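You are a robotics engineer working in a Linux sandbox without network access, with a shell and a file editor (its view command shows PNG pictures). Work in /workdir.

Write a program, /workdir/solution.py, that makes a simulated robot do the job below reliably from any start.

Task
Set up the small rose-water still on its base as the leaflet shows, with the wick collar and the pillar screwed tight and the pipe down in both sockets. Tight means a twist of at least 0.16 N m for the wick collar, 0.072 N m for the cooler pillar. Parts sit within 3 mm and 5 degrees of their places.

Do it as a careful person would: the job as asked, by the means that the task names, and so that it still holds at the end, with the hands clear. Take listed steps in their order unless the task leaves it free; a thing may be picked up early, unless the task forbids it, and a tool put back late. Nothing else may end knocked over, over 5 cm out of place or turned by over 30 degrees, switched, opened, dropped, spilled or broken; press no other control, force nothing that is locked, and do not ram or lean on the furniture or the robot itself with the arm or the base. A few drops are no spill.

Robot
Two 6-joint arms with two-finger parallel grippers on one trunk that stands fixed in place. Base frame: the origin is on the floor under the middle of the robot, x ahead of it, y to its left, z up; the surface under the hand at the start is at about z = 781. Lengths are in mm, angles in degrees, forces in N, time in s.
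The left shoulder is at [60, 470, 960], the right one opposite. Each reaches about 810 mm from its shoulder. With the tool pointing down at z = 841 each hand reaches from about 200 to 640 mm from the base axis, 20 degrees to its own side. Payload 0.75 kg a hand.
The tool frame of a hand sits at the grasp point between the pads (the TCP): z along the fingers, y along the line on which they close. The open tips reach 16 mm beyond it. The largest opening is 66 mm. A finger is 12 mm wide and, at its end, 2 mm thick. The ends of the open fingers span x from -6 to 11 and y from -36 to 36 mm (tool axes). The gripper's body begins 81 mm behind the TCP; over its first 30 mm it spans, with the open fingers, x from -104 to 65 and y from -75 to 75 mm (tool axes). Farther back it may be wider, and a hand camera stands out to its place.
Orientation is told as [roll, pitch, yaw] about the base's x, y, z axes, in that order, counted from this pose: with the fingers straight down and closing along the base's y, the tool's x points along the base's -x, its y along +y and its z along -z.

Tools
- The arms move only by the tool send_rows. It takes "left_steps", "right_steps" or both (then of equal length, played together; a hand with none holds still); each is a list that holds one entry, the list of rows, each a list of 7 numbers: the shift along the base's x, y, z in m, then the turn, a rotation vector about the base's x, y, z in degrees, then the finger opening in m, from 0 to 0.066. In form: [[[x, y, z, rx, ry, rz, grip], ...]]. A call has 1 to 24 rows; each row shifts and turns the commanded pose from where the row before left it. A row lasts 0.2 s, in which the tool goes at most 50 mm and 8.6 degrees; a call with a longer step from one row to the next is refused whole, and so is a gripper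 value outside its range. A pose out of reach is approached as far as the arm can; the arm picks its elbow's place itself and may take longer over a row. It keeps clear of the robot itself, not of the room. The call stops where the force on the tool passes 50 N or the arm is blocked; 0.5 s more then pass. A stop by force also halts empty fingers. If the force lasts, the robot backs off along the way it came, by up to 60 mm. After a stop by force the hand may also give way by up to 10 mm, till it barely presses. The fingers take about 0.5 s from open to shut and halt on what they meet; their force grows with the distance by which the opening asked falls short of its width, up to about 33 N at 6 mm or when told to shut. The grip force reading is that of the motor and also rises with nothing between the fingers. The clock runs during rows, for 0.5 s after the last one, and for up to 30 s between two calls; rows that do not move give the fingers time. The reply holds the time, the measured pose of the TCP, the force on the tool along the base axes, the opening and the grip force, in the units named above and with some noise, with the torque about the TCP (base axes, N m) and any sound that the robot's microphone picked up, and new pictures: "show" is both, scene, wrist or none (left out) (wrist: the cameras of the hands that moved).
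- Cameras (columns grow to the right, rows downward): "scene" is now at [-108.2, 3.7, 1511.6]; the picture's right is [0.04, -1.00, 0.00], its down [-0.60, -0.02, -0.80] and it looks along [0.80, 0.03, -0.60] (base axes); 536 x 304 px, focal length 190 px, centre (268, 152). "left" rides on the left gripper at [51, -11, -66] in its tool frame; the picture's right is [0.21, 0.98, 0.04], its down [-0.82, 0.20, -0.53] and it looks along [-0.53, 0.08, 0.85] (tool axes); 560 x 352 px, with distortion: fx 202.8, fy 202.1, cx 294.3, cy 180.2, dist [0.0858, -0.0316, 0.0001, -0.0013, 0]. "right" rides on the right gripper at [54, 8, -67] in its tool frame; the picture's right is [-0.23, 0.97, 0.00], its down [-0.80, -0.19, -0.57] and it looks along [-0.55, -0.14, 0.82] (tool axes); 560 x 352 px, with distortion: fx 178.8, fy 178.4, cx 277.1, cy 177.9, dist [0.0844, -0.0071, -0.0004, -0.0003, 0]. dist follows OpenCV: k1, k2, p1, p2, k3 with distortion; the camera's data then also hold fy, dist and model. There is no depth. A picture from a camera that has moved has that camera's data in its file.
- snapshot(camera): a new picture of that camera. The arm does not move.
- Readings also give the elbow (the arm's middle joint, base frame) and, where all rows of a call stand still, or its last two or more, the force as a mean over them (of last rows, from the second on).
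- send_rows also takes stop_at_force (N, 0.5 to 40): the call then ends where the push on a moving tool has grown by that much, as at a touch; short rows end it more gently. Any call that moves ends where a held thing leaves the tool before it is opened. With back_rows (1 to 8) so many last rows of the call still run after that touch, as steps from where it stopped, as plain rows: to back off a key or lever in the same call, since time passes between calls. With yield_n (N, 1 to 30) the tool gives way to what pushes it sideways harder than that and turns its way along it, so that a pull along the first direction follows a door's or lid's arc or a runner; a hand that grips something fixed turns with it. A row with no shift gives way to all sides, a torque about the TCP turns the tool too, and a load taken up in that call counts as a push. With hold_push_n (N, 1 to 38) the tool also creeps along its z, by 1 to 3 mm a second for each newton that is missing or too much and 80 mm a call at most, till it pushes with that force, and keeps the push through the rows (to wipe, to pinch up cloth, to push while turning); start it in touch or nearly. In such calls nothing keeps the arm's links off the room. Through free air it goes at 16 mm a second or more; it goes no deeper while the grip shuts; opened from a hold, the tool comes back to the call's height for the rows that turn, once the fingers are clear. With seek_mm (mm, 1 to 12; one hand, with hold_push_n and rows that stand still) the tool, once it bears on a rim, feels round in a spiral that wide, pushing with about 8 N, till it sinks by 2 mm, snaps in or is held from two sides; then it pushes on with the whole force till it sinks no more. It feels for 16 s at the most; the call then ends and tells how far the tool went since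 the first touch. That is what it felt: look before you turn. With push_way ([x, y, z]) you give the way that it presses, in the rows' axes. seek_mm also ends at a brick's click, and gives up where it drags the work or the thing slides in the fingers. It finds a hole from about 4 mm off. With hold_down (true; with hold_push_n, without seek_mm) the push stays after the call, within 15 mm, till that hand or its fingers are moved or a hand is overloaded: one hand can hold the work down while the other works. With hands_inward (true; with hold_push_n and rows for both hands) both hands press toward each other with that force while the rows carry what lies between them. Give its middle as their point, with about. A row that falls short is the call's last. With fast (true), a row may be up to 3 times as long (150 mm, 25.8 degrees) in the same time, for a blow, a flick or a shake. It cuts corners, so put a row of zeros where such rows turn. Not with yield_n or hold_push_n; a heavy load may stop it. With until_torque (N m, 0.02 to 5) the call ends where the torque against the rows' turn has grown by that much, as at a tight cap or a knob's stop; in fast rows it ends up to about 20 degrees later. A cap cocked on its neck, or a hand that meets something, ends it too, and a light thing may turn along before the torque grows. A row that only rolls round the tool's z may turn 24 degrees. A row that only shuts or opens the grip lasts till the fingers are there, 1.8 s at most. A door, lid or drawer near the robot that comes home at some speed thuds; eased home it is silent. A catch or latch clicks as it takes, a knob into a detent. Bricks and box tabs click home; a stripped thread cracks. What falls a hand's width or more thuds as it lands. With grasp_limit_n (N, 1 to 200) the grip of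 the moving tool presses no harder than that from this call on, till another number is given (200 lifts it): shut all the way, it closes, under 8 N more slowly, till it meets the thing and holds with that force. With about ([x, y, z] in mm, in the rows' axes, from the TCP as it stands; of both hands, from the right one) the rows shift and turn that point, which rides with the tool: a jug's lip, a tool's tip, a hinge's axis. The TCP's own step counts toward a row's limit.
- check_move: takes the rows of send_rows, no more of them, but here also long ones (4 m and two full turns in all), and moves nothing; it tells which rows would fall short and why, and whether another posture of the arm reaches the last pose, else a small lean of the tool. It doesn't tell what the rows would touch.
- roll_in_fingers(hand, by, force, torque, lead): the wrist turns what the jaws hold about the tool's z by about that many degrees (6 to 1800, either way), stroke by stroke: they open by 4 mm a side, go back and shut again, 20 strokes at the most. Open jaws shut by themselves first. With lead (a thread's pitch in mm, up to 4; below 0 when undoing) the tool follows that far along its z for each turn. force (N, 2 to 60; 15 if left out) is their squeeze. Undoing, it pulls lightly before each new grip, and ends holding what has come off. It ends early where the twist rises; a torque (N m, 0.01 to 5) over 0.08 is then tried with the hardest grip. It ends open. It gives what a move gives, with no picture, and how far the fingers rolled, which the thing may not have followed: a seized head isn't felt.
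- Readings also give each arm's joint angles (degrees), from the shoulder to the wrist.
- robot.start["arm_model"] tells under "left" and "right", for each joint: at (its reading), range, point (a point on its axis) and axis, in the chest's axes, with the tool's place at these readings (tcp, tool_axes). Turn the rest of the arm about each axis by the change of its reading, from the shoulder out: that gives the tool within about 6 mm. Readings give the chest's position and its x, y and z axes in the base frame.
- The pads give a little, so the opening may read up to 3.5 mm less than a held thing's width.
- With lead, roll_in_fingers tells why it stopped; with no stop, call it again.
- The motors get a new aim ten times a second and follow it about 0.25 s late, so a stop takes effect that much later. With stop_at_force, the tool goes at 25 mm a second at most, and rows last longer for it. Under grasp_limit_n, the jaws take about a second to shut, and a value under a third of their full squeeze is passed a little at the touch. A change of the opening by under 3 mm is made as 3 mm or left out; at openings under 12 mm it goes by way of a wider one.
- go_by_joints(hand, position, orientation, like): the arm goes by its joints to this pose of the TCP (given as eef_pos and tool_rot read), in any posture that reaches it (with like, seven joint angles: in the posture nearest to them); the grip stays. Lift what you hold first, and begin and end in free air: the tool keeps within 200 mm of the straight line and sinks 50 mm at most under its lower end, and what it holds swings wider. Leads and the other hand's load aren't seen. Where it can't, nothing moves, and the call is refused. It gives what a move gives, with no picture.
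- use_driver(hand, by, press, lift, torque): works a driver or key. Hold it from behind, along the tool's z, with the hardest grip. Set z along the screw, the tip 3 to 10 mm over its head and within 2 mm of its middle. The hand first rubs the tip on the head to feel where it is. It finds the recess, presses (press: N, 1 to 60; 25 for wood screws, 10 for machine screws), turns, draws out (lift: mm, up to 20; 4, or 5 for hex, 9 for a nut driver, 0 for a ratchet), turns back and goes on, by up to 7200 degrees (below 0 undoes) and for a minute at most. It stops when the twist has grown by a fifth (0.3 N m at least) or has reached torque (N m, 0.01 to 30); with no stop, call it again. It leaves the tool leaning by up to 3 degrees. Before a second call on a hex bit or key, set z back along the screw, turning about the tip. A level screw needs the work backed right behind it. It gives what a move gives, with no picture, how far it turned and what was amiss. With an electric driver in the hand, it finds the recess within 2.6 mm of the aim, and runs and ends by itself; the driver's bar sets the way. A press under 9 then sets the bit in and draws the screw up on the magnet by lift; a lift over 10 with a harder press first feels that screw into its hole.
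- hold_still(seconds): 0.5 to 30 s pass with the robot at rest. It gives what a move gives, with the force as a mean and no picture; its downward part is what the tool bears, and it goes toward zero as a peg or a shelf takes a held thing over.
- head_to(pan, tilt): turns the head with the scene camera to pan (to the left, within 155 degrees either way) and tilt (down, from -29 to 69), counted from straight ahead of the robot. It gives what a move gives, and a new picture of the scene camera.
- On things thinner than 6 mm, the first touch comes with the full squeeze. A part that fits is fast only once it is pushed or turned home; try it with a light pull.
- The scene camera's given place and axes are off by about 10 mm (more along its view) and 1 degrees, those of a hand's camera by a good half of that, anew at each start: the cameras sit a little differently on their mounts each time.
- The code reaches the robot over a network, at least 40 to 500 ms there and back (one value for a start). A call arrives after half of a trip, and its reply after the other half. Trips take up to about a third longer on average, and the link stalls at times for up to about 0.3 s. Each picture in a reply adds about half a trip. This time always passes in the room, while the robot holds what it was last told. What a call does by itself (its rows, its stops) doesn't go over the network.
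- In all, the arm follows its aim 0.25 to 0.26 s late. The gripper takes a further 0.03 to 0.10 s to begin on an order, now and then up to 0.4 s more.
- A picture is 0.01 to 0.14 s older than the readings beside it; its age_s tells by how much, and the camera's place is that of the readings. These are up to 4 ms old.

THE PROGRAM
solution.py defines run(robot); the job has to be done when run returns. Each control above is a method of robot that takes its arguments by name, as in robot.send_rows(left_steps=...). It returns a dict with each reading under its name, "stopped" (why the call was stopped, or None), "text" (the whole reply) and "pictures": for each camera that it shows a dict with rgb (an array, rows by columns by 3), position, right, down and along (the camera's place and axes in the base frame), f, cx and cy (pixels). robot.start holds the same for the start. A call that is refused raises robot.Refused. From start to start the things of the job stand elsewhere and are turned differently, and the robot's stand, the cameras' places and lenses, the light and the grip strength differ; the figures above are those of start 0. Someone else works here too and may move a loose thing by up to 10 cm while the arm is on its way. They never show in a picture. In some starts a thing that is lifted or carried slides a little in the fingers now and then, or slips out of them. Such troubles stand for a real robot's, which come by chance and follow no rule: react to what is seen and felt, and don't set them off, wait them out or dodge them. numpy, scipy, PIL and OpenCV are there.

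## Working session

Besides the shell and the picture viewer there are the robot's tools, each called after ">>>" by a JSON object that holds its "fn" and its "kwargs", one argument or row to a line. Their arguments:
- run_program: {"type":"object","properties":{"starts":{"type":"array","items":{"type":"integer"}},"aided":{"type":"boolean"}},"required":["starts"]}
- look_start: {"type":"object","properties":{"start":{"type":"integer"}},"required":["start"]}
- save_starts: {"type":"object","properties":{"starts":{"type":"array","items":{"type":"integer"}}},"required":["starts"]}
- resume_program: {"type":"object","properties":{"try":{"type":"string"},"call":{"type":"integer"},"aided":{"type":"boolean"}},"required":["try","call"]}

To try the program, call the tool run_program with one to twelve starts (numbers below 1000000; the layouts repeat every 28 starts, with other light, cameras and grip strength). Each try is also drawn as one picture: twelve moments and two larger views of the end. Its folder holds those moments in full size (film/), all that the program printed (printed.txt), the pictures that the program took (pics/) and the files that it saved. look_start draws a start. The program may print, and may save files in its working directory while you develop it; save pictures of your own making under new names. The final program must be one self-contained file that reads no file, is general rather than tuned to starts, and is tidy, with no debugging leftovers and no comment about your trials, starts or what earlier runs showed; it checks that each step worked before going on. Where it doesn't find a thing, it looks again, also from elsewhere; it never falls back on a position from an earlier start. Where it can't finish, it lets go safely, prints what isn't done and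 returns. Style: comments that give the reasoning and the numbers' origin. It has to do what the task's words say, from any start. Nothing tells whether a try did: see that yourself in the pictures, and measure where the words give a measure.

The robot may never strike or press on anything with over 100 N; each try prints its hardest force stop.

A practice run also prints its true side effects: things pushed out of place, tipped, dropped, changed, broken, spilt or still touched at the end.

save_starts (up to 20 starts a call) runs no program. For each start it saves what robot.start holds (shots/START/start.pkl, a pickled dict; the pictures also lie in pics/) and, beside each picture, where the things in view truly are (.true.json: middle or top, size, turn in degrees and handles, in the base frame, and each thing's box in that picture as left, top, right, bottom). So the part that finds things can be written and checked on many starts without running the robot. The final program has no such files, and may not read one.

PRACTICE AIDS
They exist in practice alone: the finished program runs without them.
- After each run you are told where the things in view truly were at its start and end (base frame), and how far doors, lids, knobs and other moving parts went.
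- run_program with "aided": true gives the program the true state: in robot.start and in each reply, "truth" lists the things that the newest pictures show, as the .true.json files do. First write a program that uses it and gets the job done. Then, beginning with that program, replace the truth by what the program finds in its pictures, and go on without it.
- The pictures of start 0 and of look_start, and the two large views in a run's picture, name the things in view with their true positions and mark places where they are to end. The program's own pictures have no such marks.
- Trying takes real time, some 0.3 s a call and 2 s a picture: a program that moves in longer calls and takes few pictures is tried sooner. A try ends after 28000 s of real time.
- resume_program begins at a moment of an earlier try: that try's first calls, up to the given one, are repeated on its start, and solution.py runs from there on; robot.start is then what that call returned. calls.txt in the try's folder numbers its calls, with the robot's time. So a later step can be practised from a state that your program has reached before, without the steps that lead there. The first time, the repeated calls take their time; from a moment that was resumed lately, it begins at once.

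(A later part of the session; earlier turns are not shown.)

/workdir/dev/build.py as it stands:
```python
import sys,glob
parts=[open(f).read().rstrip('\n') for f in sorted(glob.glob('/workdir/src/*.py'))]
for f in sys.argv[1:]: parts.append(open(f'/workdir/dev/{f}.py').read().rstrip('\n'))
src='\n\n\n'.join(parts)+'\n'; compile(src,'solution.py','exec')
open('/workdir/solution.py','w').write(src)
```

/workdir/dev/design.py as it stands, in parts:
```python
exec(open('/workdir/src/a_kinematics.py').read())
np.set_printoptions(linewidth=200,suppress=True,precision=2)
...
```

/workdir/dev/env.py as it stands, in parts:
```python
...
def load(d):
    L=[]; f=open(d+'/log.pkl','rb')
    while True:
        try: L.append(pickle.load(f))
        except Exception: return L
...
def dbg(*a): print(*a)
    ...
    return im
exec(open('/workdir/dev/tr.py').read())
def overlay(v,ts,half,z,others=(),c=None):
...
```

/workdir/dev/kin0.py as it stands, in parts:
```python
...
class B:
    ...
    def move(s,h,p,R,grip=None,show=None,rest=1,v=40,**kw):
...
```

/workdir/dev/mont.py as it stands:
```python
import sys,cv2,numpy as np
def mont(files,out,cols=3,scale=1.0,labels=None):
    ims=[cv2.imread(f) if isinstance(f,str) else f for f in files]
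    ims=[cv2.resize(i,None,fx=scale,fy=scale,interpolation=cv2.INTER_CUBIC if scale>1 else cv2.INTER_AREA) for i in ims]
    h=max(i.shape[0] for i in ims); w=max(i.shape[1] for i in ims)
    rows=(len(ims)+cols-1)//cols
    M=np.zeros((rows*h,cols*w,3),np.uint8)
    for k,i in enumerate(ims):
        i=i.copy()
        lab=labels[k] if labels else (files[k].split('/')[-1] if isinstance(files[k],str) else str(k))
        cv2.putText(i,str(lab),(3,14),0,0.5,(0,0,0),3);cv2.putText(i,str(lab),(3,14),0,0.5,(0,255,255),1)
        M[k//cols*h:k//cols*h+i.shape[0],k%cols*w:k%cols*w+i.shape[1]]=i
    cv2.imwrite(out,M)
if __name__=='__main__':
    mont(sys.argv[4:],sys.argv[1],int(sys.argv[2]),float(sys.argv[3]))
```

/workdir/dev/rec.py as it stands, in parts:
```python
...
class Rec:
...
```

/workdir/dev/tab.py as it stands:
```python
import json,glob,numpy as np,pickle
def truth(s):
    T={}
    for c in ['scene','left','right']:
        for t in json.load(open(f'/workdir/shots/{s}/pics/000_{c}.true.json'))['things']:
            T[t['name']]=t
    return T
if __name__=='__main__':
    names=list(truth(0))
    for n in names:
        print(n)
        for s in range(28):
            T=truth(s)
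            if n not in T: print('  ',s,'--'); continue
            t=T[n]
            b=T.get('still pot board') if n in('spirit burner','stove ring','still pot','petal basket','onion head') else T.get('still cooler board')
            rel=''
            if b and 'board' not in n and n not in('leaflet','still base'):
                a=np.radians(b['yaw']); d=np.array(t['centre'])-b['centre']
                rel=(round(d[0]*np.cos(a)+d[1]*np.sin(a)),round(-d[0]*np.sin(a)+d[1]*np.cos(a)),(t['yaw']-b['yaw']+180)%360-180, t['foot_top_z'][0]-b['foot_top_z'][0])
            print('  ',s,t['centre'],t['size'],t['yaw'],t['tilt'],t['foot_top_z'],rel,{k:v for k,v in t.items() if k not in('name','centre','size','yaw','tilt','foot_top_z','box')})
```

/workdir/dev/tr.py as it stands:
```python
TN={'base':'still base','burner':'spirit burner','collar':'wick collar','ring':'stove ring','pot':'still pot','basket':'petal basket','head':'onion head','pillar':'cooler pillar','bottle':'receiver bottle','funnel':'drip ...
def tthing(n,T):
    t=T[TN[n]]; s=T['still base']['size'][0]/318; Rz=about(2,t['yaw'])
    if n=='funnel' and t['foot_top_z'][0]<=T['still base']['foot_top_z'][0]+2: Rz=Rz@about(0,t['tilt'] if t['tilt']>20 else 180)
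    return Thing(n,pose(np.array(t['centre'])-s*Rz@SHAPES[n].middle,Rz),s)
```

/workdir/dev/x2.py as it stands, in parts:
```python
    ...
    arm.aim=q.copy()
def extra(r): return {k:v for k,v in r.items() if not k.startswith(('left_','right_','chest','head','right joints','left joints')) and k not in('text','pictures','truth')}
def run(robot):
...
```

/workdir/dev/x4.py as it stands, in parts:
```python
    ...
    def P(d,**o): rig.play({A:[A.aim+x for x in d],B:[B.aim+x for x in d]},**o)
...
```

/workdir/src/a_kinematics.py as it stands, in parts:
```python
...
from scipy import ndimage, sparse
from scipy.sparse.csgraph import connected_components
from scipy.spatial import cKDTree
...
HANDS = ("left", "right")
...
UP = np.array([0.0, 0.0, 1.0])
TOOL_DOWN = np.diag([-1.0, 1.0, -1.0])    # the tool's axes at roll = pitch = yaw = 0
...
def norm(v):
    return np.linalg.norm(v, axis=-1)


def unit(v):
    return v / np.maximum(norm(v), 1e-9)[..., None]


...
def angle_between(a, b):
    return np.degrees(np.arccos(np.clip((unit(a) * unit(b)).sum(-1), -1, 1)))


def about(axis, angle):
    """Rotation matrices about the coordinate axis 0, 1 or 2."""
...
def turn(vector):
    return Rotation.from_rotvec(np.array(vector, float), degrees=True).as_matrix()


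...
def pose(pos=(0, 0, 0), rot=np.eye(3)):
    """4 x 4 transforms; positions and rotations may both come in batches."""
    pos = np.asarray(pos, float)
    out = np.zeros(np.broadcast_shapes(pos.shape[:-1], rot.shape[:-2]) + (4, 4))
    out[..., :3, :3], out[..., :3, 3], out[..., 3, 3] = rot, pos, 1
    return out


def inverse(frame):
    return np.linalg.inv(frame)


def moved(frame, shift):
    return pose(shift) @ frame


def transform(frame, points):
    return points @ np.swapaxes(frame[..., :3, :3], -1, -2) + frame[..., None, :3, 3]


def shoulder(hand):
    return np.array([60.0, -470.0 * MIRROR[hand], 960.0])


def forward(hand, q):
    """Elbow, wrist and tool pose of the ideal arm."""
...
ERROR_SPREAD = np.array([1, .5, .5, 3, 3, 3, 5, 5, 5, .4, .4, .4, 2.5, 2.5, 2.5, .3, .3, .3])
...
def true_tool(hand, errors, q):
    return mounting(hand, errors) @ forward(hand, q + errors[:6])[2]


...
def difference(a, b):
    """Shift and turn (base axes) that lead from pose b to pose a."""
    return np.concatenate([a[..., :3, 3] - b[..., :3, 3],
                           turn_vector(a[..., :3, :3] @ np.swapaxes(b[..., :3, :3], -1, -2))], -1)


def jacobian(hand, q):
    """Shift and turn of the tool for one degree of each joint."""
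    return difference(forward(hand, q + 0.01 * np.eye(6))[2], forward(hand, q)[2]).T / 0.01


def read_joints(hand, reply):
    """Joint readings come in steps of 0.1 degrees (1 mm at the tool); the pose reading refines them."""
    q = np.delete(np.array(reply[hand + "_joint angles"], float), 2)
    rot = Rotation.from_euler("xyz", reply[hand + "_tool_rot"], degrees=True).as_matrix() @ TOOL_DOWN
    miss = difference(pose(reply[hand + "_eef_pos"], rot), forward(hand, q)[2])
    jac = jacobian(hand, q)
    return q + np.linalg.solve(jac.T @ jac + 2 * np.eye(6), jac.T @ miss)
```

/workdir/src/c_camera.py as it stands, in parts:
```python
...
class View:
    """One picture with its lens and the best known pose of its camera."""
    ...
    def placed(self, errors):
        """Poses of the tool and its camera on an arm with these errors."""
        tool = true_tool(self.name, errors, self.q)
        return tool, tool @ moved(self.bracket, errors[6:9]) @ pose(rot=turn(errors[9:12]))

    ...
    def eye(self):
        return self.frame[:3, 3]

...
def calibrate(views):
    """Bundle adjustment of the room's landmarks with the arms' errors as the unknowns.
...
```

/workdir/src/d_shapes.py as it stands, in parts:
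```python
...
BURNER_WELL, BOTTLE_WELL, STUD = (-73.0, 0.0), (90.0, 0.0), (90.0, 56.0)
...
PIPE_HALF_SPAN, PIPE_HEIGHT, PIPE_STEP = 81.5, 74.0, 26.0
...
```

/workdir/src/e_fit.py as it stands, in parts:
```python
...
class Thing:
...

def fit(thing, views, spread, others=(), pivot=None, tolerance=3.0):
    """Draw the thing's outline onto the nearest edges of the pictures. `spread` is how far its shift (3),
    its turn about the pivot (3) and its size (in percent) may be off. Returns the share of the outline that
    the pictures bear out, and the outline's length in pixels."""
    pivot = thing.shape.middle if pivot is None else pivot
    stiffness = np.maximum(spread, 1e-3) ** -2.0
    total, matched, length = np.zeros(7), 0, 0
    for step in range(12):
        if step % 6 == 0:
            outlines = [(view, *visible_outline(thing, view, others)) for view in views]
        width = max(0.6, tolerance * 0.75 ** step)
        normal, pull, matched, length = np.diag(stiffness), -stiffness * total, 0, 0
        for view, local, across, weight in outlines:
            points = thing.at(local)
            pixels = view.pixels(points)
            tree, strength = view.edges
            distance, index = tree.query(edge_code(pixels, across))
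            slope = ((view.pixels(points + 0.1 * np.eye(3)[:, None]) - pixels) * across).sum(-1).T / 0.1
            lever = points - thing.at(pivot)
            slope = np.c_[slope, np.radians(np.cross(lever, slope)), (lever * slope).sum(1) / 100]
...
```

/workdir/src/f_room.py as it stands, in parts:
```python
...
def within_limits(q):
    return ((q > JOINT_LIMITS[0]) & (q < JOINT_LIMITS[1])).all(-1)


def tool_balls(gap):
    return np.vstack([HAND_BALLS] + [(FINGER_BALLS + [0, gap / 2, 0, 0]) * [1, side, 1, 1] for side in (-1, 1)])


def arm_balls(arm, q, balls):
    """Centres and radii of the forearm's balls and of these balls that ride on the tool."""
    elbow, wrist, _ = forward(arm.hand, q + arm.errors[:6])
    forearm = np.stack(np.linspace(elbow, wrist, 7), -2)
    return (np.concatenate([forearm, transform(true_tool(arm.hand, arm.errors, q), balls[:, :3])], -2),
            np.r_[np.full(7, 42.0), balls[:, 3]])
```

View /workdir/dev/m1.png

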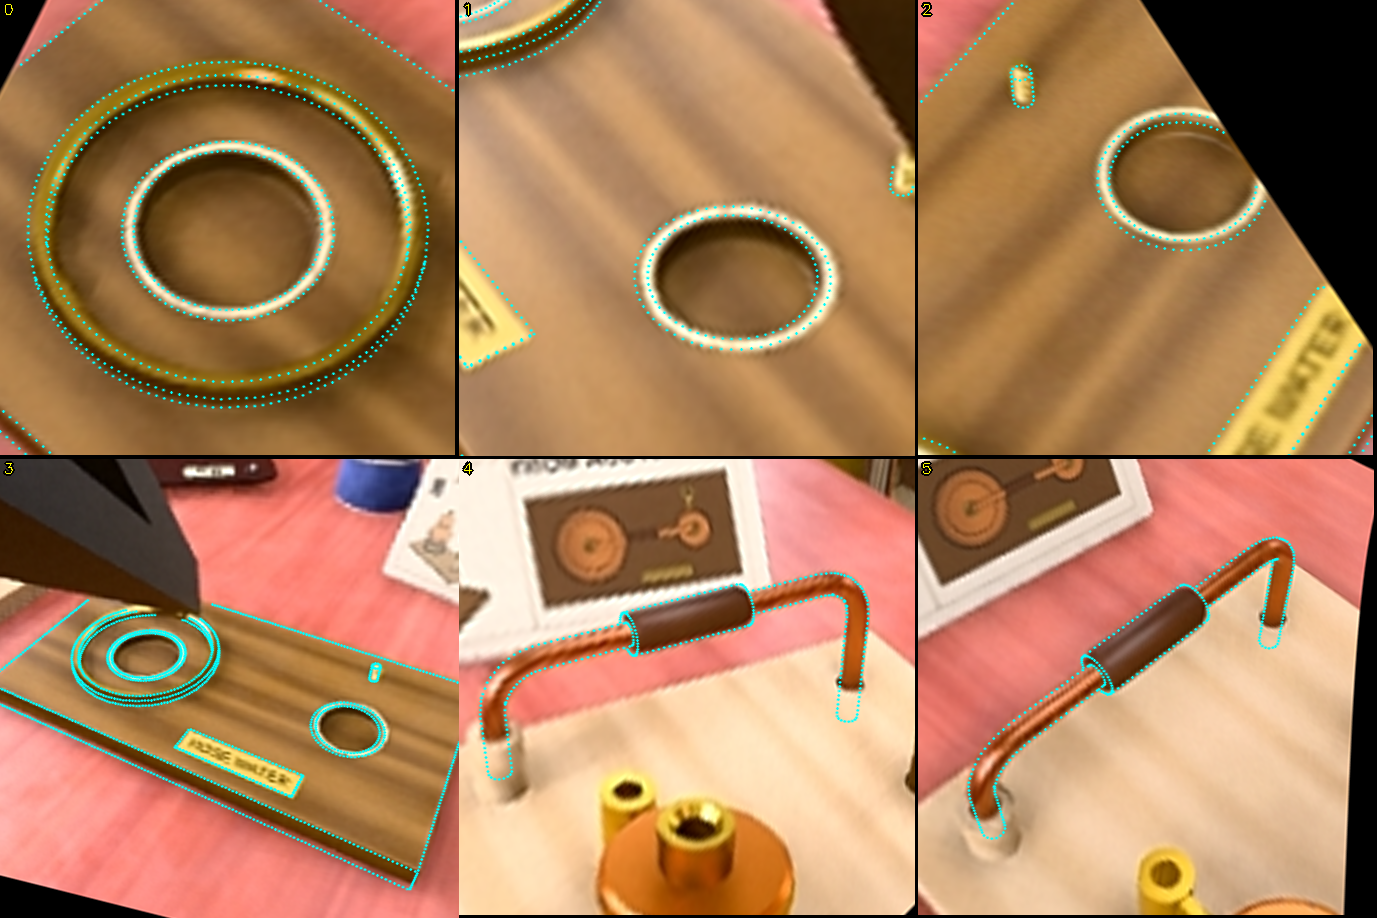

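```bash
cd /workdir; cat > src/b_rig.py <<'E'
# ======================================================================================
# Driving the arms
# ======================================================================================

FULL_OPENING = 66.0
PAD = np.array([2.5, 0.0, 16.0])                                 # the middle of the fingertips, in the tool frame
JOINT_STIFFNESS = np.array([0.75, 4.0, 4.0, 0.18, 0.65, 0.18])   # N m a degree, measured by pressing on the table


class Failure(Exception):
    """A step did not work out."""


class Arm:
    def __init__(self, rig, hand):
        self.rig, self.hand = rig, hand
        self.errors = np.zeros(len(ERROR_SPREAD))
        self.aim = self.q              # the joint angles that the motors are told
        self.wanted = self.q           # where the joints are meant to be
        self.drag = np.full(3, 0.5)    # for the three big joints: 0 after a move down in angle, 1 after one up
        self.trim = np.zeros((2, 3))   # what the last moves have shown beyond lag(), for either way
        self.opening = FULL_OPENING
        self.load, self.hold = None, None     # the thing in the fingers, and its frame in the tool's

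    def reading(self, name):
        return self.rig.reply[f"{self.hand}_{name}"]

    @property
    def q(self):
        return read_joints(self.hand, self.rig.reply)

    @property
    def tool(self):
        return true_tool(self.hand, self.errors, self.q)

    @property
    def gap(self):
        return self.reading("finger_gap")

    @property
    def other(self):
        return next(arm for arm in self.rig.arms.values() if arm is not self)

    def joints_for(self, tool):
        return joints_for(self.hand, self.errors, tool)

    def lag(self, q):
        """Degrees by which the big joints stop beyond their aim, as measured. The shoulder's friction grows
        with the arm's lever: it is 3 degrees (30 mm) when a stretched arm rises."""
        lever = norm((forward(self.hand, q)[1] - shoulder(self.hand))[:2])
        falling, rising = self.trim + [[0.15, 0.0056 * lever, 0.6], [-0.15, 0.0025 * (lever - 350), 0.1]]
        return np.r_[falling + self.drag * (rising - falling), 0, 0, 0]

    def anchor(self, q):
        """Rows are relative; this absolute move tells where the commanded pose is."""
        goal = forward(self.hand, q)[2]
        angles = Rotation.from_matrix(goal[:3, :3] @ TOOL_DOWN).as_euler("xyz", degrees=True)
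        self.rig.call("go_by_joints", hand=self.hand, position=goal[:3, 3].tolist(), orientation=angles.tolist(),
                      like=np.insert(q, 2, 0).tolist())
        self.aim, self.wanted = q, self.q

    def aims(self, path, push=0.0):
        """Motor aims that lead the joints along a path while the tool bears down with `push` newtons."""
        aims = []
        for q, force in zip(path, np.broadcast_to(push, len(path))):
            self.drag = np.clip(self.drag + (q - self.wanted)[:3] / [0.08, 0.2, 0.2], 0, 1)
            self.wanted = q
            aims.append(q - self.lag(q) - force * np.degrees(jacobian(self.hand, q)[2]) / 1000 / JOINT_STIFFNESS)
        return aims

    def follow(self, path, free=True, push=0.0, **options):
        """In free air, whatever the tool ends off its path goes into the trim for the next move."""
        done = self.rig.play({self: self.aims(path, push)}, **options)
        if free and done:
            shift = (forward(self.hand, self.q)[2] - forward(self.hand, self.wanted)[2])[:3, 3]
            jac = jacobian(self.hand, self.wanted)[:3, :3]
            miss = np.linalg.solve(jac.T @ jac + 0.5 * np.eye(3), jac.T @ shift)
            self.trim = np.clip(self.trim + np.minimum([2 - 2 * self.drag, 2 * self.drag], 1) * miss, -1.5, 1.5)
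            self.wanted = self.wanted + np.r_[miss, 0, 0, 0]
        return done

    def line(self, goal, step):
        """Joint angles along the straight line to a pose, `step` mm to a row."""
        start = true_tool(self.hand, self.errors, self.wanted)
        way = difference(goal, start)
        share = np.linspace(0, 1, int(max(norm(way[:3]) / step, norm(way[3:]) / 4)) + 2)[1:, None]
        return self.joints_for(pose(start[:3, 3] + share * way[:3], turn(share * way[3:]) @ start[:3, :3]))

    def glide(self, goal, step=10, **options):
        return self.follow(self.line(goal, step), **options)

    def sweep(self, stations, speed=1.0):
        """Joint angles, one set to a row, straight from station to station, with a soft start and stop."""
        stations = np.vstack([self.wanted, stations])
        fine = np.vstack([np.linspace(a, b, 30) for a, b in zip(stations, stations[1:])])
        steps = difference(*(forward(self.hand, part)[2] for part in (fine[1:], fine[:-1])))
        rows = np.cumsum(np.r_[0, np.maximum(norm(steps[:, :3]) / 40, norm(steps[:, 3:]) / 7.5) / speed + 1e-6])
        count = int(rows[-1]) + 3
        pace = np.minimum(np.minimum(np.arange(count), np.arange(count)[::-1]) + 1, 3)
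        return np.array([np.interp(np.cumsum(pace) / pace.sum() * rows[-1], rows, joint) for joint in fine.T]).T

    def grip(self, opening, **options):
        self.opening = float(np.clip(opening, 0, FULL_OPENING))
        self.rig.play({self: [self.aim]}, rest=1, **options)


class Rig:
    def __init__(self, robot):
        self.robot, self.reply = robot, robot.start
        self.arms = {hand: Arm(self, hand) for hand in HANDS}

    def call(self, control, **arguments):
        self.reply = {**self.reply, "pictures": {}, **getattr(self.robot, control)(**arguments)}
        for arm in self.arms.values():
            if arm.load:
                arm.load.frame = arm.tool @ arm.hold
        return self.reply

    def views(self):
        views = [View(name, self.reply) for name in self.reply["pictures"]]
        for view in views:
            if view.name in HANDS:
                view.tool, view.frame = view.placed(self.arms[view.name].errors)
        return views

    def snapshot(self, camera):
        self.call("snapshot", camera=camera)
        return self.views()[0]

    def play(self, paths, rest=0, show=None, **options):
        """Send lists of joint aims as rows; a shorter list waits at its end. Tells whether all rows ran."""
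        length = max(len(path) for path in paths.values()) + rest
        rows = {}
        for arm, path in paths.items():
            if not np.isfinite(path).all():
                raise Failure("a move would leave the arm's reach")
            frames = forward(arm.hand, np.vstack([arm.aim, *path] + [path[-1]] * (length - len(path))))[2]
            rows[arm], arm.aim = difference(frames[1:], frames[:-1]), path[-1]
        # A row may span 50 mm and 8.6 degrees; longer ones are cut up.
        cuts = 1 + np.max([np.maximum(norm(r[:, :3]) / 49, norm(r[:, 3:]) / 8.5) for r in rows.values()], 0).astype(int)
        for arm, steps in rows.items():
            steps = np.repeat(steps / cuts[:, None], cuts, 0)
            rows[arm] = np.c_[steps[:, :3] / 1000, steps[:, 3:], np.full(len(steps), arm.opening / 1000)].tolist()
        for first in range(0, cuts.sum(), 24):
            pictures = {"show": show} if show and first + 24 >= cuts.sum() else {}
            self.call("send_rows", **{arm.hand + "_steps": [rows[arm][first:first + 24]] for arm in rows},
                      **pictures, **options)
            if self.reply["stopped"] or "out of reach" in self.reply["text"]:
                dbg("STOP", self.reply["stopped"] or "out of reach")
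                for arm in paths:
                    arm.aim = arm.wanted = arm.q
                return False
        return True


SURVEY = np.array([[39, 24, 55, 18, 108, 85], [4, -26, 121, 36, 70, 49], [-12, -21, 129, 52, 67, 20],
                   [68, -24, 126, -38, 69, 116], [63, 10, 96, -50, 73, 91], [64, -8, 97, -17, 83, 36],
                   [58, -2, 101, -27, 63, 30], [35, 40, 30, -3, 111, -19], [-3, 27, 58, -1, 111, -94],
                   [-18, 0, 100, 20, 68, -104], [-10, -25, 110, 10, 85, -20]], float)


def survey(rig):
    views = []
    for q in SURVEY:
        rig.play({arm: arm.aims(arm.sweep(q)) for arm in rig.arms.values()}, rest=1, show="wrist")
        views += rig.views()
    rig.call("head_to", pan=0, tilt=48)
    views += rig.views()
    return views
E
cat >> src/f_room.py <<'E'


def ball_gap(first, second):
    """The least distance between two sets of balls; either may come in batches."""
    a, b = first[0].astype(np.float32), second[0].astype(np.float32)
    squares = (a * a).sum(-1)[..., None] + (b * b).sum(-1)[..., None, :] - 2 * a @ np.swapaxes(b, -1, -2)
    return (np.sqrt(np.maximum(squares, 0)) - (first[1][:, None] + second[1]).astype(np.float32)).min((-1, -2))


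def load_balls(thing, hold):
    points = transform(hold, thing.scale * thing.shape.skin)
    points = points[np.unique(np.rint(points / 14), axis=0, return_index=True)[1]]
    return np.c_[points, np.full(len(points), 3.0)]


BOARD = 22.0       # the boards' tops above the table
PARKED = np.array([0.0, -22, 100, 0, 85, 0])


class Room:
    """What an arm has to keep clear of: the table with its boards, the things, the clutter, the other arm."""

    def __init__(self, scene, arm, leave_out=(), other_at=None):
        self.arm, self.table = arm, scene.table
        things = [thing for thing in scene.things.values() if thing is not arm.load and thing not in leave_out]
        self.tree = cKDTree(np.vstack([scene.clutter] + [thing.at(thing.shape.skin) for thing in things]),
                            balanced_tree=False, compact_nodes=False)
        self.other = arm_balls(arm.other, arm.other.q if other_at is None else other_at, tool_balls(arm.other.gap))

    def clearance(self, q, balls, enough=25.0):
        centres, radii = arm_balls(self.arm, q, balls)
        # Only fingers and their load come lower than the boards, and only where a thing lies on the bare table.
        gaps = centres[..., 2] - radii - self.table - np.where(radii > 10, BOARD, 0)
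        for group in (radii <= 10, radii > 10):
            near = self.tree.query(centres[..., group, :], distance_upper_bound=radii[group].max() + enough)[0]
            gaps[..., group] = np.minimum(gaps[..., group], near - radii[group])
        return np.minimum(np.minimum(gaps.min(-1), ball_gap((centres, radii), self.other)), enough)

    def route(self, goal):
        """Stations of a free way to a posture: straight if possible, else lifted and drawn in at either end."""
        arm = self.arm
        balls = np.vstack([tool_balls(max(arm.gap, arm.opening))] + ([load_balls(arm.load, arm.hold)] if arm.load else []))
        ends = true_tool(arm.hand, arm.errors, np.array([arm.wanted, goal]))

        def retreats(q, tool):
            inward = unit((shoulder(arm.hand) - tool[:3, 3]) * [1, 1, 0])
            lifted = [arm.joints_for(moved(tool, up * UP + back * inward))
                      for up, back in ((50, 0), (40, 60), (110, 20), (80, 140), (170, 70), (250, 100))]
            return [q] + [q for q in lifted if within_limits(q)] + [np.r_[q[0], PARKED[1:]]]

        def spare(a, b):
            # The margin grows to 25 mm away from the ends, where the arm is fast and strays most.
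            way = np.linspace(a, b, int(np.abs((b - a) * [1, 1, 1, .4, .4, .3]).max() / 1.5) + 2)
            far = norm(true_tool(arm.hand, arm.errors, way)[:, None, :3, 3] - ends[:, :3, 3]).min(1)
            return (self.clearance(way, balls) - np.clip(0.3 * far - 3, -3, 25))[1:-1].min(initial=0)

        outs, ins = retreats(arm.wanted, ends[0]), retreats(goal, ends[1])
        outs, ins = [(q, spare(arm.wanted, q)) for q in outs], [(q, spare(q, goal)) for q in ins]
        ways = sorted(((np.array([arm.wanted, a, b, goal]), min(x, y)) for a, x in outs for b, y in ins),
                      key=lambda way: np.abs(np.diff(way[0], axis=0)).max(1).sum())
        best, most = None, -8.0
        for way, room in ways:
            if room > most and (room := min(room, spare(way[1], way[2]))) > most:
                best, most = way[1:], room
        if best is None:
            raise Failure(f"the {arm.hand} arm has no free way")
        return best
E
cat > src/g_plan.py <<'E'
# ======================================================================================
# Planning grips
# ======================================================================================

class Grip:
    """A round section of a part that the pads can take: its width, the height down to which the fingertips
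    may go, and how far they pass its axis. The frame's z is the section's axis."""

    def __init__(self, width, low, beyond=8.0, frame=np.eye(4), aside=0.0, tilts=(0, 70), cost=0.0):
        self.width, self.low, self.beyond, self.frame, self.aside, self.cost = width, low, beyond, frame, aside, cost
        self.tilts = np.arange(tilts[0], tilts[1] + 1, 5.0)

    def tool(self, scale, bearing, tilt):
        """The tool's pose in the part's frame. With a tilt over 0 its camera is on the lower side."""
        lean = np.radians(tilt)
        height = scale * self.low + self.beyond * np.cos(lean) + 3.5 * np.abs(np.sin(lean))    # a tip is 7 mm wide
        if self.tilts[-1] > 90:
            height = scale * self.low + 0 * lean
        return (pose(scale * self.frame[:3, 3], self.frame[:3, :3] @ about(2, bearing))
                @ pose(np.multiply.outer(height, UP) + [0, scale * self.aside, 0], about(1, -tilt) @ TOOL_DOWN)
                @ pose(self.beyond * UP - PAD))


UPSIDE_DOWN = pose(rot=about(0, 180))
GRIPS = {
    "burner": [Grip(50, 15, 7, tilts=(0, 55))],
    "collar": [Grip(28.6, 2.5, 7, tilts=(0, 55))],
    "ring": [Grip(4, 51, 10, aside=side * 46.8) for side in (-1, 1)],
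    "pot": [Grip(56, 69.5, 9)],
    "basket": [Grip(11.2, 48.5, 7)],
    "head": [Grip(21.4, 65.5, 9)],
    "pillar": [Grip(16.6, 100, 10), Grip(16.6, 45, 10, cost=3)],
    "bottle": [Grip(40, 28, 10, tilts=(0, 60)), Grip(21, 61, 8, cost=4)],
    "funnel": [Grip(41.4, 30, 8), Grip(11.8, -13, 8, UPSIDE_DOWN)],
    "drum": [Grip(21.4, 73, 9), Grip(56, 48, 12, cost=2)],
    "pipe": [Grip(17.2, along, 9, pose([0, 0, PIPE_HEIGHT], about(1, 90)), tilts=(40, 140), cost=abs(along) / 4)
             for along in (3, -17, 19)],
}
ROUND = set(GRIPS) - {"drum", "pipe"}


def strain(q):
    """How awkward a posture is: a stretched elbow, a straight or twisted wrist and joints near their ends count."""
    over = np.maximum(np.stack([45 - q[..., 2], 35 - q[..., 4], q[..., 4] - 105, q[..., 1] - 55,
                                (np.abs(q[..., 3]) - 25) / 4, (np.abs(q[..., 5]) - 60) / 8], -1), 0)
    return np.where(within_limits(q), (over ** 2).sum(-1) / 60, np.inf)


class Choices:
    """All ways to hold one thing, as flat arrays."""

    def __init__(self, thing):
        self.thing, self.grips = thing, GRIPS[thing.name]
        table = np.array([(k, sign * tilt, bearing) for k, grip in enumerate(self.grips) for sign in (1, -1)
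                          for tilt in grip.tilts for bearing in range(0, 360, 10)])
        self.kind, self.tilt, self.bearing = table[:, 0].astype(int), table[:, 1], table[:, 2]
        self.tools = np.vstack([grip.tool(thing.scale, self.bearing[self.kind == k], self.tilt[self.kind == k])
                                for k, grip in enumerate(self.grips)])

    def width(self, index):
        return self.grips[self.kind[index]].width * self.thing.scale

    def costs(self, room, frame, lift, slack):
        """The cost of each hold on the thing at `frame`, if it has to go straight up by `lift` from there and
        the fingers open by `slack`."""
        arm, tools = room.arm, frame @ self.tools
        q = arm.joints_for(np.stack([tools, moved(tools, lift * UP), stand_off(tools)]))
        costs = strain(q[:2]).mean(0) + np.where(within_limits(q[2]), 0, np.inf) + (self.tilt / 25) ** 2 / 2 * (
            self.thing.name != "pipe")
        # The camera sees what is under the thing only from the lower side of a leaning hand.
        costs += 8 * np.maximum(tools[:, 2, 0], 0)
        for k, grip in enumerate(self.grips):
            open_to = np.nonzero(np.isfinite(costs) & (self.kind == k))[0]
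            if len(open_to):
                balls = tool_balls(min(grip.width * self.thing.scale + slack, FULL_OPENING))
                body, tips = (room.clearance(q[::2, open_to], part, 15).min(0)
                              for part in (balls[balls[:, 2] < -10], balls[balls[:, 2] >= -10]))
                costs[open_to] += grip.cost + np.where((body > 3) & (tips > 0.5), (15 - body) ** 2 / 12, np.inf)
                costs[open_to] += np.maximum(5 - tips, 0)
        return costs


def stand_off(tool, distance=55.0):
    return moved(tool, distance * unit(UP - 2 * tool[..., :3, 2]))
E
cat > dev/feas.py <<'E'
from env import *
from tab import truth
class Sc: pass
class Rb: pass
SEAT={'burner':('base',[*BURNER_WELL,10],25),'collar':('burner',[0,0,26.5],22),'ring':('base',[*BURNER_WELL,20],55),'pot':('ring',[0,0,60.7],20),'basket':('pot',[0,0,38],58),'head':('pot',[0,0,75],35),'pillar':('base',[*STUD,20],25),'bottle':('base',[*BOTTLE_WELL,10],25),'funnel':('bottle',[0,0,58.9],28),'drum':('base',[*BOTTLE_WELL,123.7],42),'pipe':('base',[8.5,0,193.5],30)}
def world(s):
    T=truth(s); rb=Rb(); rb.start=pickle.load(open(f'../shots/{s}/start.pkl','rb')); rig=Rig(rb); sc=Sc(); sc.things={n:tthing(n,T) for n in TN if TN[n] in T}; sc.table=T['still base']['foot_top_z'][0]; sc.clutter=np.zeros((0,3)); return rig,sc
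if __name__=='__main__':
  for s in range(28):
    rig,sc=world(s); out=[]; t0=time.time()
    for n,(p,at,lift) in SEAT.items():
        seat=pose(sc.things[p].at(at),sc.things['base'].frame[:3,:3])
        if n not in sc.things: sc.things[n]=Thing(n,seat,sc.things['base'].scale); out.append('?'); continue
        t=sc.things[n]; C=Choices(t); P={};Q={}
        for h,a in rig.arms.items():
            room=Room(sc,a,[t],PARKED); P[h]=C.costs(room,t.frame,30,16); Q[h]=C.costs(room,seat,lift,12)
            if n in ROUND: Q[h]=np.repeat(Q[h].reshape(-1,36).min(1),36)
        h=min(HANDS,key=lambda h:(P[h]+Q[h]).min()); i=(P[h]+Q[h]).argmin(); d=(P[h]+Q[h])[i]; two=min(p.min() for p in P.values())+min(q.min() for q in Q.values())
        out.append(f'{h[0]}{C.tilt[i]:.0f}:{d:.0f}'+(f'/{two:.0f}' if d>two+8 else '')); t.frame=seat
    print(f'{s:2d}',' '.join(f'{o:10s}' for o in out),round(time.time()-t0))
E
cd dev; python3 feas.py
```

```text
 0 l40:4      r15:3      l40:4      l45:4      l50:6      l55:6      r20:1      r20:1      r5:0       r20:1      r-90:4     3
 1 l10:0      r25:3      l10:0      l20:1      l25:1      l30:1      r25:1      r20:1      l0:inf/0   r25:1      r-75:2     3
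 2 l0:inf/0   l5:2       r60:11/0   r60:14/1   r65:21/0   r70:18/1   l0:inf/8   l0:inf/2   r45:6      l55:11/2   l140:3     2
 3 l0:0       l0:inf/2   l0:0       l10:0      l15:0      l20:1      r30:2      r20:1      r40:6      r30:2      r-40:5     3
 4 r15:0      l20:3      r10:0      r20:1      r25:1      r30:2      l0:inf/0   l0:inf/1   l0:inf/0   l0:inf/0   l135:3     3
 5 l10:0      l0:inf/2   l5:0       l20:1      l25:1      l30:1      r35:2      r20:1      r40:8      r30:2      r-40:4     2
 6 l30:2      r45:8      l30:1      l35:3      l40:3      l40:3      r25:1      r20:1      r30:5      r25:1      r-50:3     2
 7 l10:0      r30:8      l5:0       l20:1      l25:1      l25:1      r25:1      r20:1      r10:0      r20:1      r-65:3     3
 8 l0:0       r40:6      l0:0       l10:0      l15:0      l20:1      r20:1      r20:1      l0:inf/0   r20:1      r-55:3     3
 9 l20:1      r50:21/2   l20:1      l25:1      l30:2      l35:2      r50:5      r35:3      r35:3      r45:5      r-65:6     2
10 l0:0       l0:inf/2   l0:0       l5:0       l10:0      l15:0      r40:3      r30:2      l0:inf/0   r40:4      r-40:21/2  3
11 l0:0       r25:4      l0:0       l5:0       l10:0      l15:0      r25:1      r20:1      r10:0      r20:1      r-85:3     3
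12 l30:1      r40:7      l30:1      l35:2      l40:4      l45:4      r35:3      r20:1      l0:inf/0   r30:2      r-85:7     2
13 l0:0       l0:inf/2   l0:0       l10:0      l15:0      l20:1      r60:10/2   r40:5      l45:4      r55:12/2   r-40:26/2  2
14 l5:0       l0:inf/2   l0:0       l0:0       l5:0       l10:0      r45:5      r30:3      l0:inf/1   r45:6      r-40:12/2  3
15 l15:0      r40:6      l10:0      l20:1      l25:1      l30:1      r30:1      r20:1      r50:7      r25:1      r-60:4     2
16 l0:inf/3   l15:2      r50:6      r55:8      r60:14/1   r65:10/1   l70:16/1   l50:8      l0:inf/0   l0:inf/1   l105:3     2
17 r25:1      ?          r25:1      r30:2      r35:2      r40:4      l55:26/0   l55:13/1   l0:inf/9   l0:inf/0   l125:2     3
18 l25:4      r5:2       l25:2      l35:3      l40:4      l40:4      r30:1      l0:inf/1   r70:22/2   l0:inf/0   l40:inf/2  3
19 l15:0      r35:10/2   l15:0      l25:1      l25:2      l30:2      r40:4      r30:3      r25:1      r35:4      r-70:5     2
20 l0:0       l0:inf/2   l0:0       l10:0      l15:0      l20:1      r55:10     r40:4      r40:4      r50:9      r55:11/2   2
21 r20:1      l15:3      r10:0      r20:1      r25:1      r30:2      l0:inf/0   l0:inf/1   l0:inf/0   l0:inf/0   l40:inf/2  3
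22 l35:9      r40:7      l40:4      l45:4      l50:6      l55:6      r30:1      r20:1      l0:inf/0   r30:2      r-55:5     2
23 l40:4      r30:7      l40:4      l45:5      r50:5      l55:6      r20:1      r20:1      r5:0       r15:1      r-60:3     2
24 r35:4      l15:2      r35:3      r45:5      r45:5      r50:6      l60:12/0   l45:5      l45:4      l0:inf/0   l115:3     3
25 l5:0       r50:16/2   l0:0       l15:0      l20:1      l25:1      r45:4      r30:2      r25:2      r40:4      r-50:8     2
26 l40:4      l0:inf/3   l35:3      l45:4      l45:5      l50:5      r30:1      r20:1      l0:inf/0   r30:2      r-40:5     2
27 l0:0       r45:16/2   l0:0       l5:0       l15:0      l15:0      r30:2      r20:1      r20:1      r30:1      r-50:4     3
```

```bash
cd /workdir; python3 - <<'E'
s=open('src/e_fit.py').read()
s=s.replace("others=(), pivot=None, tolerance=3.0):","others=(), pivot=None, axes=np.eye(3), tolerance=3.0):")
s=s.replace("stiffness = np.maximum(spread, 1e-3) ** -2.0","axes = block_diag(axes, axes, 1)\n    stiffness = axes * np.maximum(spread, 1e-3) ** -2.0 @ axes.T")
s=s.replace("np.diag(stiffness), -stiffness * total","stiffness, -stiffness @ total")
open('src/e_fit.py','w').write(s)
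s=open('src/a_kinematics.py').read()
s=s.replace("from scipy.sparse.csgraph","from scipy.linalg import block_diag\nfrom scipy.sparse.csgraph")
open('src/a_kinematics.py','w').write(s)
E
cat > src/h_handling.py <<'E'
# ======================================================================================
# Handling the parts
# ======================================================================================

class Scene:
    def __init__(self):
        self.things, self.table, self.clutter = {}, None, np.zeros((0, 3))

    def others(self, thing):
        return [other for other in self.things.values() if other is not thing]


class Handler:
    def __init__(self, rig, scene):
        self.rig, self.scene = rig, scene

    def travel(self, arm, goal):
        q = arm.joints_for(goal) if goal.ndim == 2 else goal
        path = arm.sweep(Room(self.scene, arm).route(q), 0.7 if arm.load else 0.9)
        arm.trim *= 0.3
        if not arm.follow(path, rest=1):
            raise Failure(f"the {arm.hand} arm was stopped on its way")

    def refit(self, thing, view, spread=(2, 2, 1)):
        before = thing.frame
        r = fit(thing, [view], [*spread, 0, 0, 0 if thing.name in ROUND else 2, 0], self.scene.others(thing))
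        dbg("   refit", thing.name, np.round(r, 2), difference(thing.frame, before))
        return r

    def refit_load(self, arm, view):
        thing, before = arm.load, arm.load.frame
        pinch = transform(inverse(arm.hold), (PAD - 8 * UP)[None])[0] / thing.scale
        r = fit(thing, [view], [1.5, 0.4, 1.5, 1, 2.5, 1, 0], self.scene.others(thing), pinch, view.tool[:3, :3], 4)
        hold = inverse(view.tool) @ thing.frame
        dbg("   inhand", thing.name, np.round(r, 2), difference(hold, arm.hold))
        arm.hold = hold
        return r

    def pick(self, arm, thing, grasp, width, lift=35):
        arm.opening = min(width + 16, FULL_OPENING)
        self.travel(arm, stand_off(thing.frame @ grasp))
        self.refit(thing, self.rig.snapshot(arm.hand))
        arm.glide(stand_off(thing.frame @ grasp, 25))
        self.refit(thing, self.rig.snapshot(arm.hand), (1, 1, 0.7))
        goal = thing.frame @ grasp
        for distance in (18, 5, 0):
            arm.glide(stand_off(goal, distance), 5)
            dbg("   approach", distance, difference(arm.tool, stand_off(goal, distance)))
        arm.grip(0)
        hold = inverse(arm.tool) @ thing.frame
        hold[1, 3] -= (hold @ grasp)[1, 3]
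        arm.load, arm.hold = thing, hold
        dbg("   grip", arm.gap, width, arm.reading("grip_force"), difference(arm.tool, goal))
        arm.glide(moved(arm.tool, lift * UP), 5, free=False)
        self.refit_load(arm, self.rig.snapshot(arm.hand))

    def lower(self, arm, seat, depth):
        thing = arm.load

        def tool_at(height):
            return moved(seat, height * UP) @ inverse(arm.hold)

        def off():
            return thing.frame[:3, 3] - seat[:3, 3]

        for height in (7, 5, 3.5, 2.5, 2, 2, 2):
            arm.glide(tool_at(depth + height), 3)
            dbg("   above", height, off() - depth * UP, angle_between(thing.frame[:3, 2], UP).round(1))
            if height < 3 and norm(off()[:2]) < 0.5:
                break
        for _ in range(20):
            before = off()[2]
            arm.glide(tool_at(before - (4 if before > depth - 4 or before < 10 else 8)), 2, free=False)
            dbg("   down", off(), arm.reading("contact_force"))
            if before - off()[2] < 0.7:
                break
        return off()[2]

    def release(self, arm, width):
        arm.glide(arm.tool, free=False)
        arm.load = None
        arm.grip(width + 12)
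        arm.glide(stand_off(arm.tool), 8, free=False)
E
cat > dev/xl.py <<'E'
exec(open('/workdir/dev/tr.py').read())
SEAT={'burner':('base',[*BURNER_WELL,10],11),'collar':('burner',[0,0,26.5],10),'ring':('base',[*BURNER_WELL,20],5),'pot':('ring',[0,0,60.7],7.6),'basket':('pot',[0,0,38],46.6),'head':('pot',[0,0,75],9.6),'pillar':('base',[*STUD,20],13),'bottle':('base',[*BOTTLE_WELL,10],11),'funnel':('bottle',[0,0,58.9],15.6),'drum':('base',[*BOTTLE_WELL,123.7],31),'pipe':('base',[8.5,0,193.5],17)}
def extra(r): return {k:v for k,v in r.items() if not k.startswith(('left_','right_','chest','head','right joints','left joints')) and k not in('text','pictures','truth') and v is not None}
def boot(robot):
    rig=Rig(robot); sc=Scene(); H=Handler(rig,sc)
    if robot.start['time_s']>1:
        import glob
        for f in sorted(glob.glob('/workdir/runs/*/st_*.pkl'))[::-1]:
            S=pickle.load(open(f,'rb'))
            if abs(S['t']-robot.start['time_s'])<8 and all(norm(np.array(S['p'][h])-robot.start[h+'_eef_pos'])<1.5 for h in HANDS): break
        else: raise Exception('no state')
        dbg('resumed',f); sc.table=S['table']; sc.things={n:Thing(n,*v) for n,v in S['things'].items()}
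        for h,a in rig.arms.items(): a.__dict__.update(S[h]); a.load=sc.things.get(a.load)
        robot.truth={**S['truth'],**robot.truth}; pickle.dump(({h:a.errors for h,a in rig.arms.items()},[]),open('cal.pkl','wb'))
        return H
    views=survey(rig); errs,cnt=calibrate(views)
    pickle.dump((errs,[v.frame for v in views]),open('cal.pkl','wb'))
    for h,a in rig.arms.items(): a.errors=errs[h]; a.anchor(PARKED)
    sc.things={n:tthing(n,robot.truth) for n in TN}
    for t in sc.things.values(): fit(t,views[:-1],[4,4,4,0,0,0 if t.name in ROUND else 2,0],sc.others(t))
    sc.table=sc.things['base'].frame[2,3]
    return H
def save(H,tag):
    rig,sc=H.rig,H.scene; robot=rig.robot
    S=dict(t=rig.reply['time_s'],p={h:rig.reply[h+'_eef_pos'] for h in HANDS},table=sc.table,things={n:(t.frame,t.scale) for n,t in sc.things.items()},truth=robot.truth)
    for h,a in rig.arms.items(): S[h]={k:(v.name if k=='load' and v else v) for k,v in a.__dict__.items() if k!='rig'}
    pickle.dump(S,open(f'st_{robot.n:04d}.pkl','wb')); dbg('== state',tag,'call',robot.n,'t',S['t'])
def tr(H,*names,cam='scene'):
    if cam: H.rig.call('snapshot',camera=cam)
    for n in names:
        t=H.rig.robot.truth[TN[n]]; dbg('  TRUE',n,t['centre'],'yaw',t['yaw'],'tilt',t['tilt'],'foot',t['foot_top_z'][0],'est-true',(H.scene.things[n].middle-t['centre']).round(1))
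def direct(H,n,hands=HANDS):
    sc=H.scene; p,at,depth=SEAT[n]; t=sc.things[n]; C=Choices(t); best=None
    seat=pose(sc.things[p].at(at),sc.things['base'].frame[:3,:3])
    for h in hands:
        a=H.rig.arms[h]; room=Room(sc,a,[t],PARKED); P=C.costs(room,t.frame,30,16); Q=C.costs(room,seat,depth+15,12); j=np.arange(len(Q))
        if n in ROUND: j=np.repeat(Q.reshape(-1,36).argmin(1)+np.arange(0,len(Q),36),36)
        i=(P+Q[j]).argmin()
        if best is None or P[i]+Q[j[i]]<best[0]: best=(P[i]+Q[j[i]],a,i,j[i])
    c,a,i,j=best; dbg(n,a.hand,'tilt',C.tilt[i],'cost',c)
    if abs(a.other.q-PARKED).max()>5: H.travel(a.other,PARKED)
    H.pick(a,t,C.tools[i],C.width(i)); tr(H,n,cam=None)
    rot=seat[:3,:3]@about(2,C.bearing[j]-C.bearing[i]); S=lambda:pose(sc.things[p].at(at),rot)
    H.travel(a,moved(S(),(depth+45)*UP)@inverse(a.hold)); v=H.rig.snapshot(a.hand); H.refit(sc.things[p],v); H.refit_load(a,v)
    a.glide(moved(S(),(depth+12)*UP)@inverse(a.hold)); v=H.rig.snapshot(a.hand); H.refit(sc.things[p],v,(.7,.7,.5)); tr(H,n,p,cam=None)
    return a,t,S(),depth*t.scale,C.width(i)
def step(H,n):
    a,t,seat,depth,w=direct(H,n); H.lower(a,seat,depth); tr(H,n,cam=a.hand); H.release(a,w); v=H.rig.snapshot(a.hand); H.refit(t,v); tr(H,n,'base',cam=None); save(H,n)
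E
cat > dev/x5.py <<'E'
def run(robot):
    robot=Rec(robot); H=boot(robot); save(H,'boot'); step(H,'burner')
    a,t,seat,depth,w=direct(H,'collar'); H.lower(a,seat,depth); tr(H,'collar','burner',cam=a.hand); save(H,'collar on')
E
python3 dev/build.py rec xl x5
```

```text
(no output)
```

>>> {"fn": "run_program", "kwargs": {
  "starts": [7,0],
  "aided": true
}}

```text
start 7: the program crashed; ended at 63 s after 25 calls; force stops 0; side effects: none; picture: runs/012_start7/film.png
truly, at the start (base frame, mm): still base middle [515.0, -14.0, 795.0], turned -83.0 degrees; spirit burner middle [385.0, 233.0, 818.0], turned -12.0 degrees; stove ring middle [434.0, 374.0, 835.0], turned 147.0 degrees; still pot middle [553.0, 399.0, 843.0], turned 126.0 degrees; petal basket middle [464.0, 267.0, 830.0], turned -61.0 degrees; onion head middle [598.0, 248.0, 841.0], turned -161.0 degrees; receiver bottle middle [392.0, -406.0, 838.0], turned 159.0 degrees; drip funnel middle [378.0, -283.0, 804.0], turned 130.0 degrees; cooler drum middle [485.0, -289.0, 832.0], turned -93.0 degrees; swan neck pipe middle [592.0, -349.0, 824.0], turned -91.0 degrees; wick collar middle [357.0, -338.0, 813.0], turned 42.0 degrees; cooler pillar middle [518.0, -422.0, 864.0], turned -9.0 degrees; still cooler board middle [480.0, -348.0, 802.0], turned -91.0 degrees
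truly, at the end (base frame, mm): still base middle [515.0, -14.0, 795.0], turned -83.0 degrees; spirit burner middle [474.0, 140.0, 816.0], turned -29.0 degrees; stove ring middle [434.0, 374.0, 835.0], turned 147.0 degrees; still pot middle [553.0, 399.0, 843.0], turned 126.0 degrees; petal basket middle [464.0, 267.0, 830.0], turned -61.0 degrees; onion head middle [598.0, 248.0, 841.0], turned -161.0 degrees; receiver bottle middle [392.0, -406.0, 838.0], turned 159.0 degrees; drip funnel middle [378.0, -283.0, 804.0], turned 130.0 degrees; cooler drum middle [485.0, -289.0, 832.0], turned -93.0 degrees; swan neck pipe middle [592.0, -349.0, 824.0], turned -91.0 degrees; wick collar middle [357.0, -338.0, 813.0], turned 42.0 degrees; cooler pillar middle [518.0, -422.0, 864.0], turned -9.0 degrees; still pot board middle [494.0, 334.0, 789.0], turned -88.0 degrees; still cooler board middle [480.0, -348.0, 802.0], turned -91.0 degrees; sugar loaf middle [908.0, 42.0, 892.0], turned 100.0 degrees; kitchen scale middle [881.0, 278.0, 787.0], turned -51.0 degrees
Traceback (most recent call last):
  File "solution.py", line 1099, in run
    robot=Rec(robot); H=boot(robot); save(H,'boot'); step(H,'burner')
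                                                     ~~~~^^^^^^^^^^^^
  File "solution.py", line 1095, in step
    a,t,seat,depth,w=direct(H,n); H.lower(a,seat,depth); tr(H,n,cam=a.hand); H.release(a,w); v=H.rig.snapshot(a.hand); H.refit(t,v); tr(H,n,'base',cam=None); save(H,n)
                     ~~~~~~^^^^^
  File "solution.py", line 1091, in direct
    H.travel(a,moved(S(),(depth+45)*UP)@inverse(a.hold)); v=H.rig.snapshot(a.hand); H.refit(sc.things[p],v); H.refit_load(a,v)
    ~~~~~~~~^^^^^^^^^^^^^^^^^^^^^^^^^^^^^^^^^^^^^^^^^^^^
  File "solution.py", line 964, in travel
    raise Failure(f"the {arm.hand} arm was stopped on its way")
<run_path>.Failure: the left arm was stopped on its way

start 0: the program ran to its end; ended at 123 s after 69 calls; force stops 2, the hardest at 64 N; side effects: rs wick is still touched; picture: runs/012_start0/film.png
truly, at the start (base frame, mm): still base middle [553.0, -134.0, 798.0], turned -75.0 degrees; spirit burner middle [461.0, 142.0, 821.0], turned -94.0 degrees; stove ring middle [499.0, 283.0, 837.0], turned 21.0 degrees; still pot middle [626.0, 305.0, 845.0], turned -37.0 degrees; petal basket middle [556.0, 180.0, 832.0], turned -39.0 degrees; onion head middle [650.0, 176.0, 843.0], turned 152.0 degrees; receiver bottle middle [357.0, -503.0, 842.0], turned -156.0 degrees; drip funnel middle [335.0, -381.0, 807.0], turned -140.0 degrees; cooler drum middle [442.0, -396.0, 836.0], turned -96.0 degrees; swan neck pipe middle [545.0, -466.0, 828.0], turned -96.0 degrees; wick collar middle [306.0, -447.0, 816.0], turned 9.0 degrees; cooler pillar middle [464.0, -533.0, 868.0], turned 101.0 degrees; still cooler board middle [432.0, -455.0, 806.0], turned -96.0 degrees; still pot board middle [566.0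, 237.0, 791.0], turned -89.0 degrees; leaflet middle [801.0, -422.0, 914.0], turned -103.0 degrees
truly, at the end (base frame, mm): still base middle [553.0, -134.0, 798.0], turned -75.0 degrees; spirit burner middle [535.0, -61.0, 812.0], turned -173.0 degrees; stove ring middle [499.0, 283.0, 837.0], turned 21.0 degrees; still pot middle [626.0, 305.0, 845.0], turned -37.0 degrees; petal basket middle [556.0, 180.0, 832.0], turned -39.0 degrees; onion head middle [650.0, 176.0, 843.0], turned 152.0 degrees; receiver bottle middle [357.0, -503.0, 842.0], turned -156.0 degrees; drip funnel middle [335.0, -381.0, 807.0], turned -140.0 degrees; cooler drum middle [442.0, -396.0, 836.0], turned -95.0 degrees; wick collar middle [543.0, -60.0, 844.0], turned 93.0 degrees; still pot board middle [566.0, 237.0, 791.0], turned -89.0 degrees; kitchen scale tare button middle [858.0, 37.0, 800.0], slid to -0.0 (shut 0.0, open 2.0); small green t-shirt middle [560.0, 615.0, 816.0], its own corners (two of the hem, then the upper outer ends) [[533.0, 571.0, 789.0], [548.0, 635.0, 788.0], [552.0, 703.0, 788.0], [588.0, 545.0, 788.0]], the middle of its top edge [582.0, 668.0, 809.0], 20% lying open; small wicker basket middle [554.0, 615.0, 819.0], turned -98.0 degrees; still cooler board middle [432.0, -455.0, 806.0], turned -95.0 degrees; leaflet middle [801.0, -422.0, 914.0], turned -103.0 degrees
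truly, parts that move: kitchen scale tare button slides from 0 (shut) to 2 (open) mm: -0 at the start, -0 to -0 on the way, -0 at the end
```

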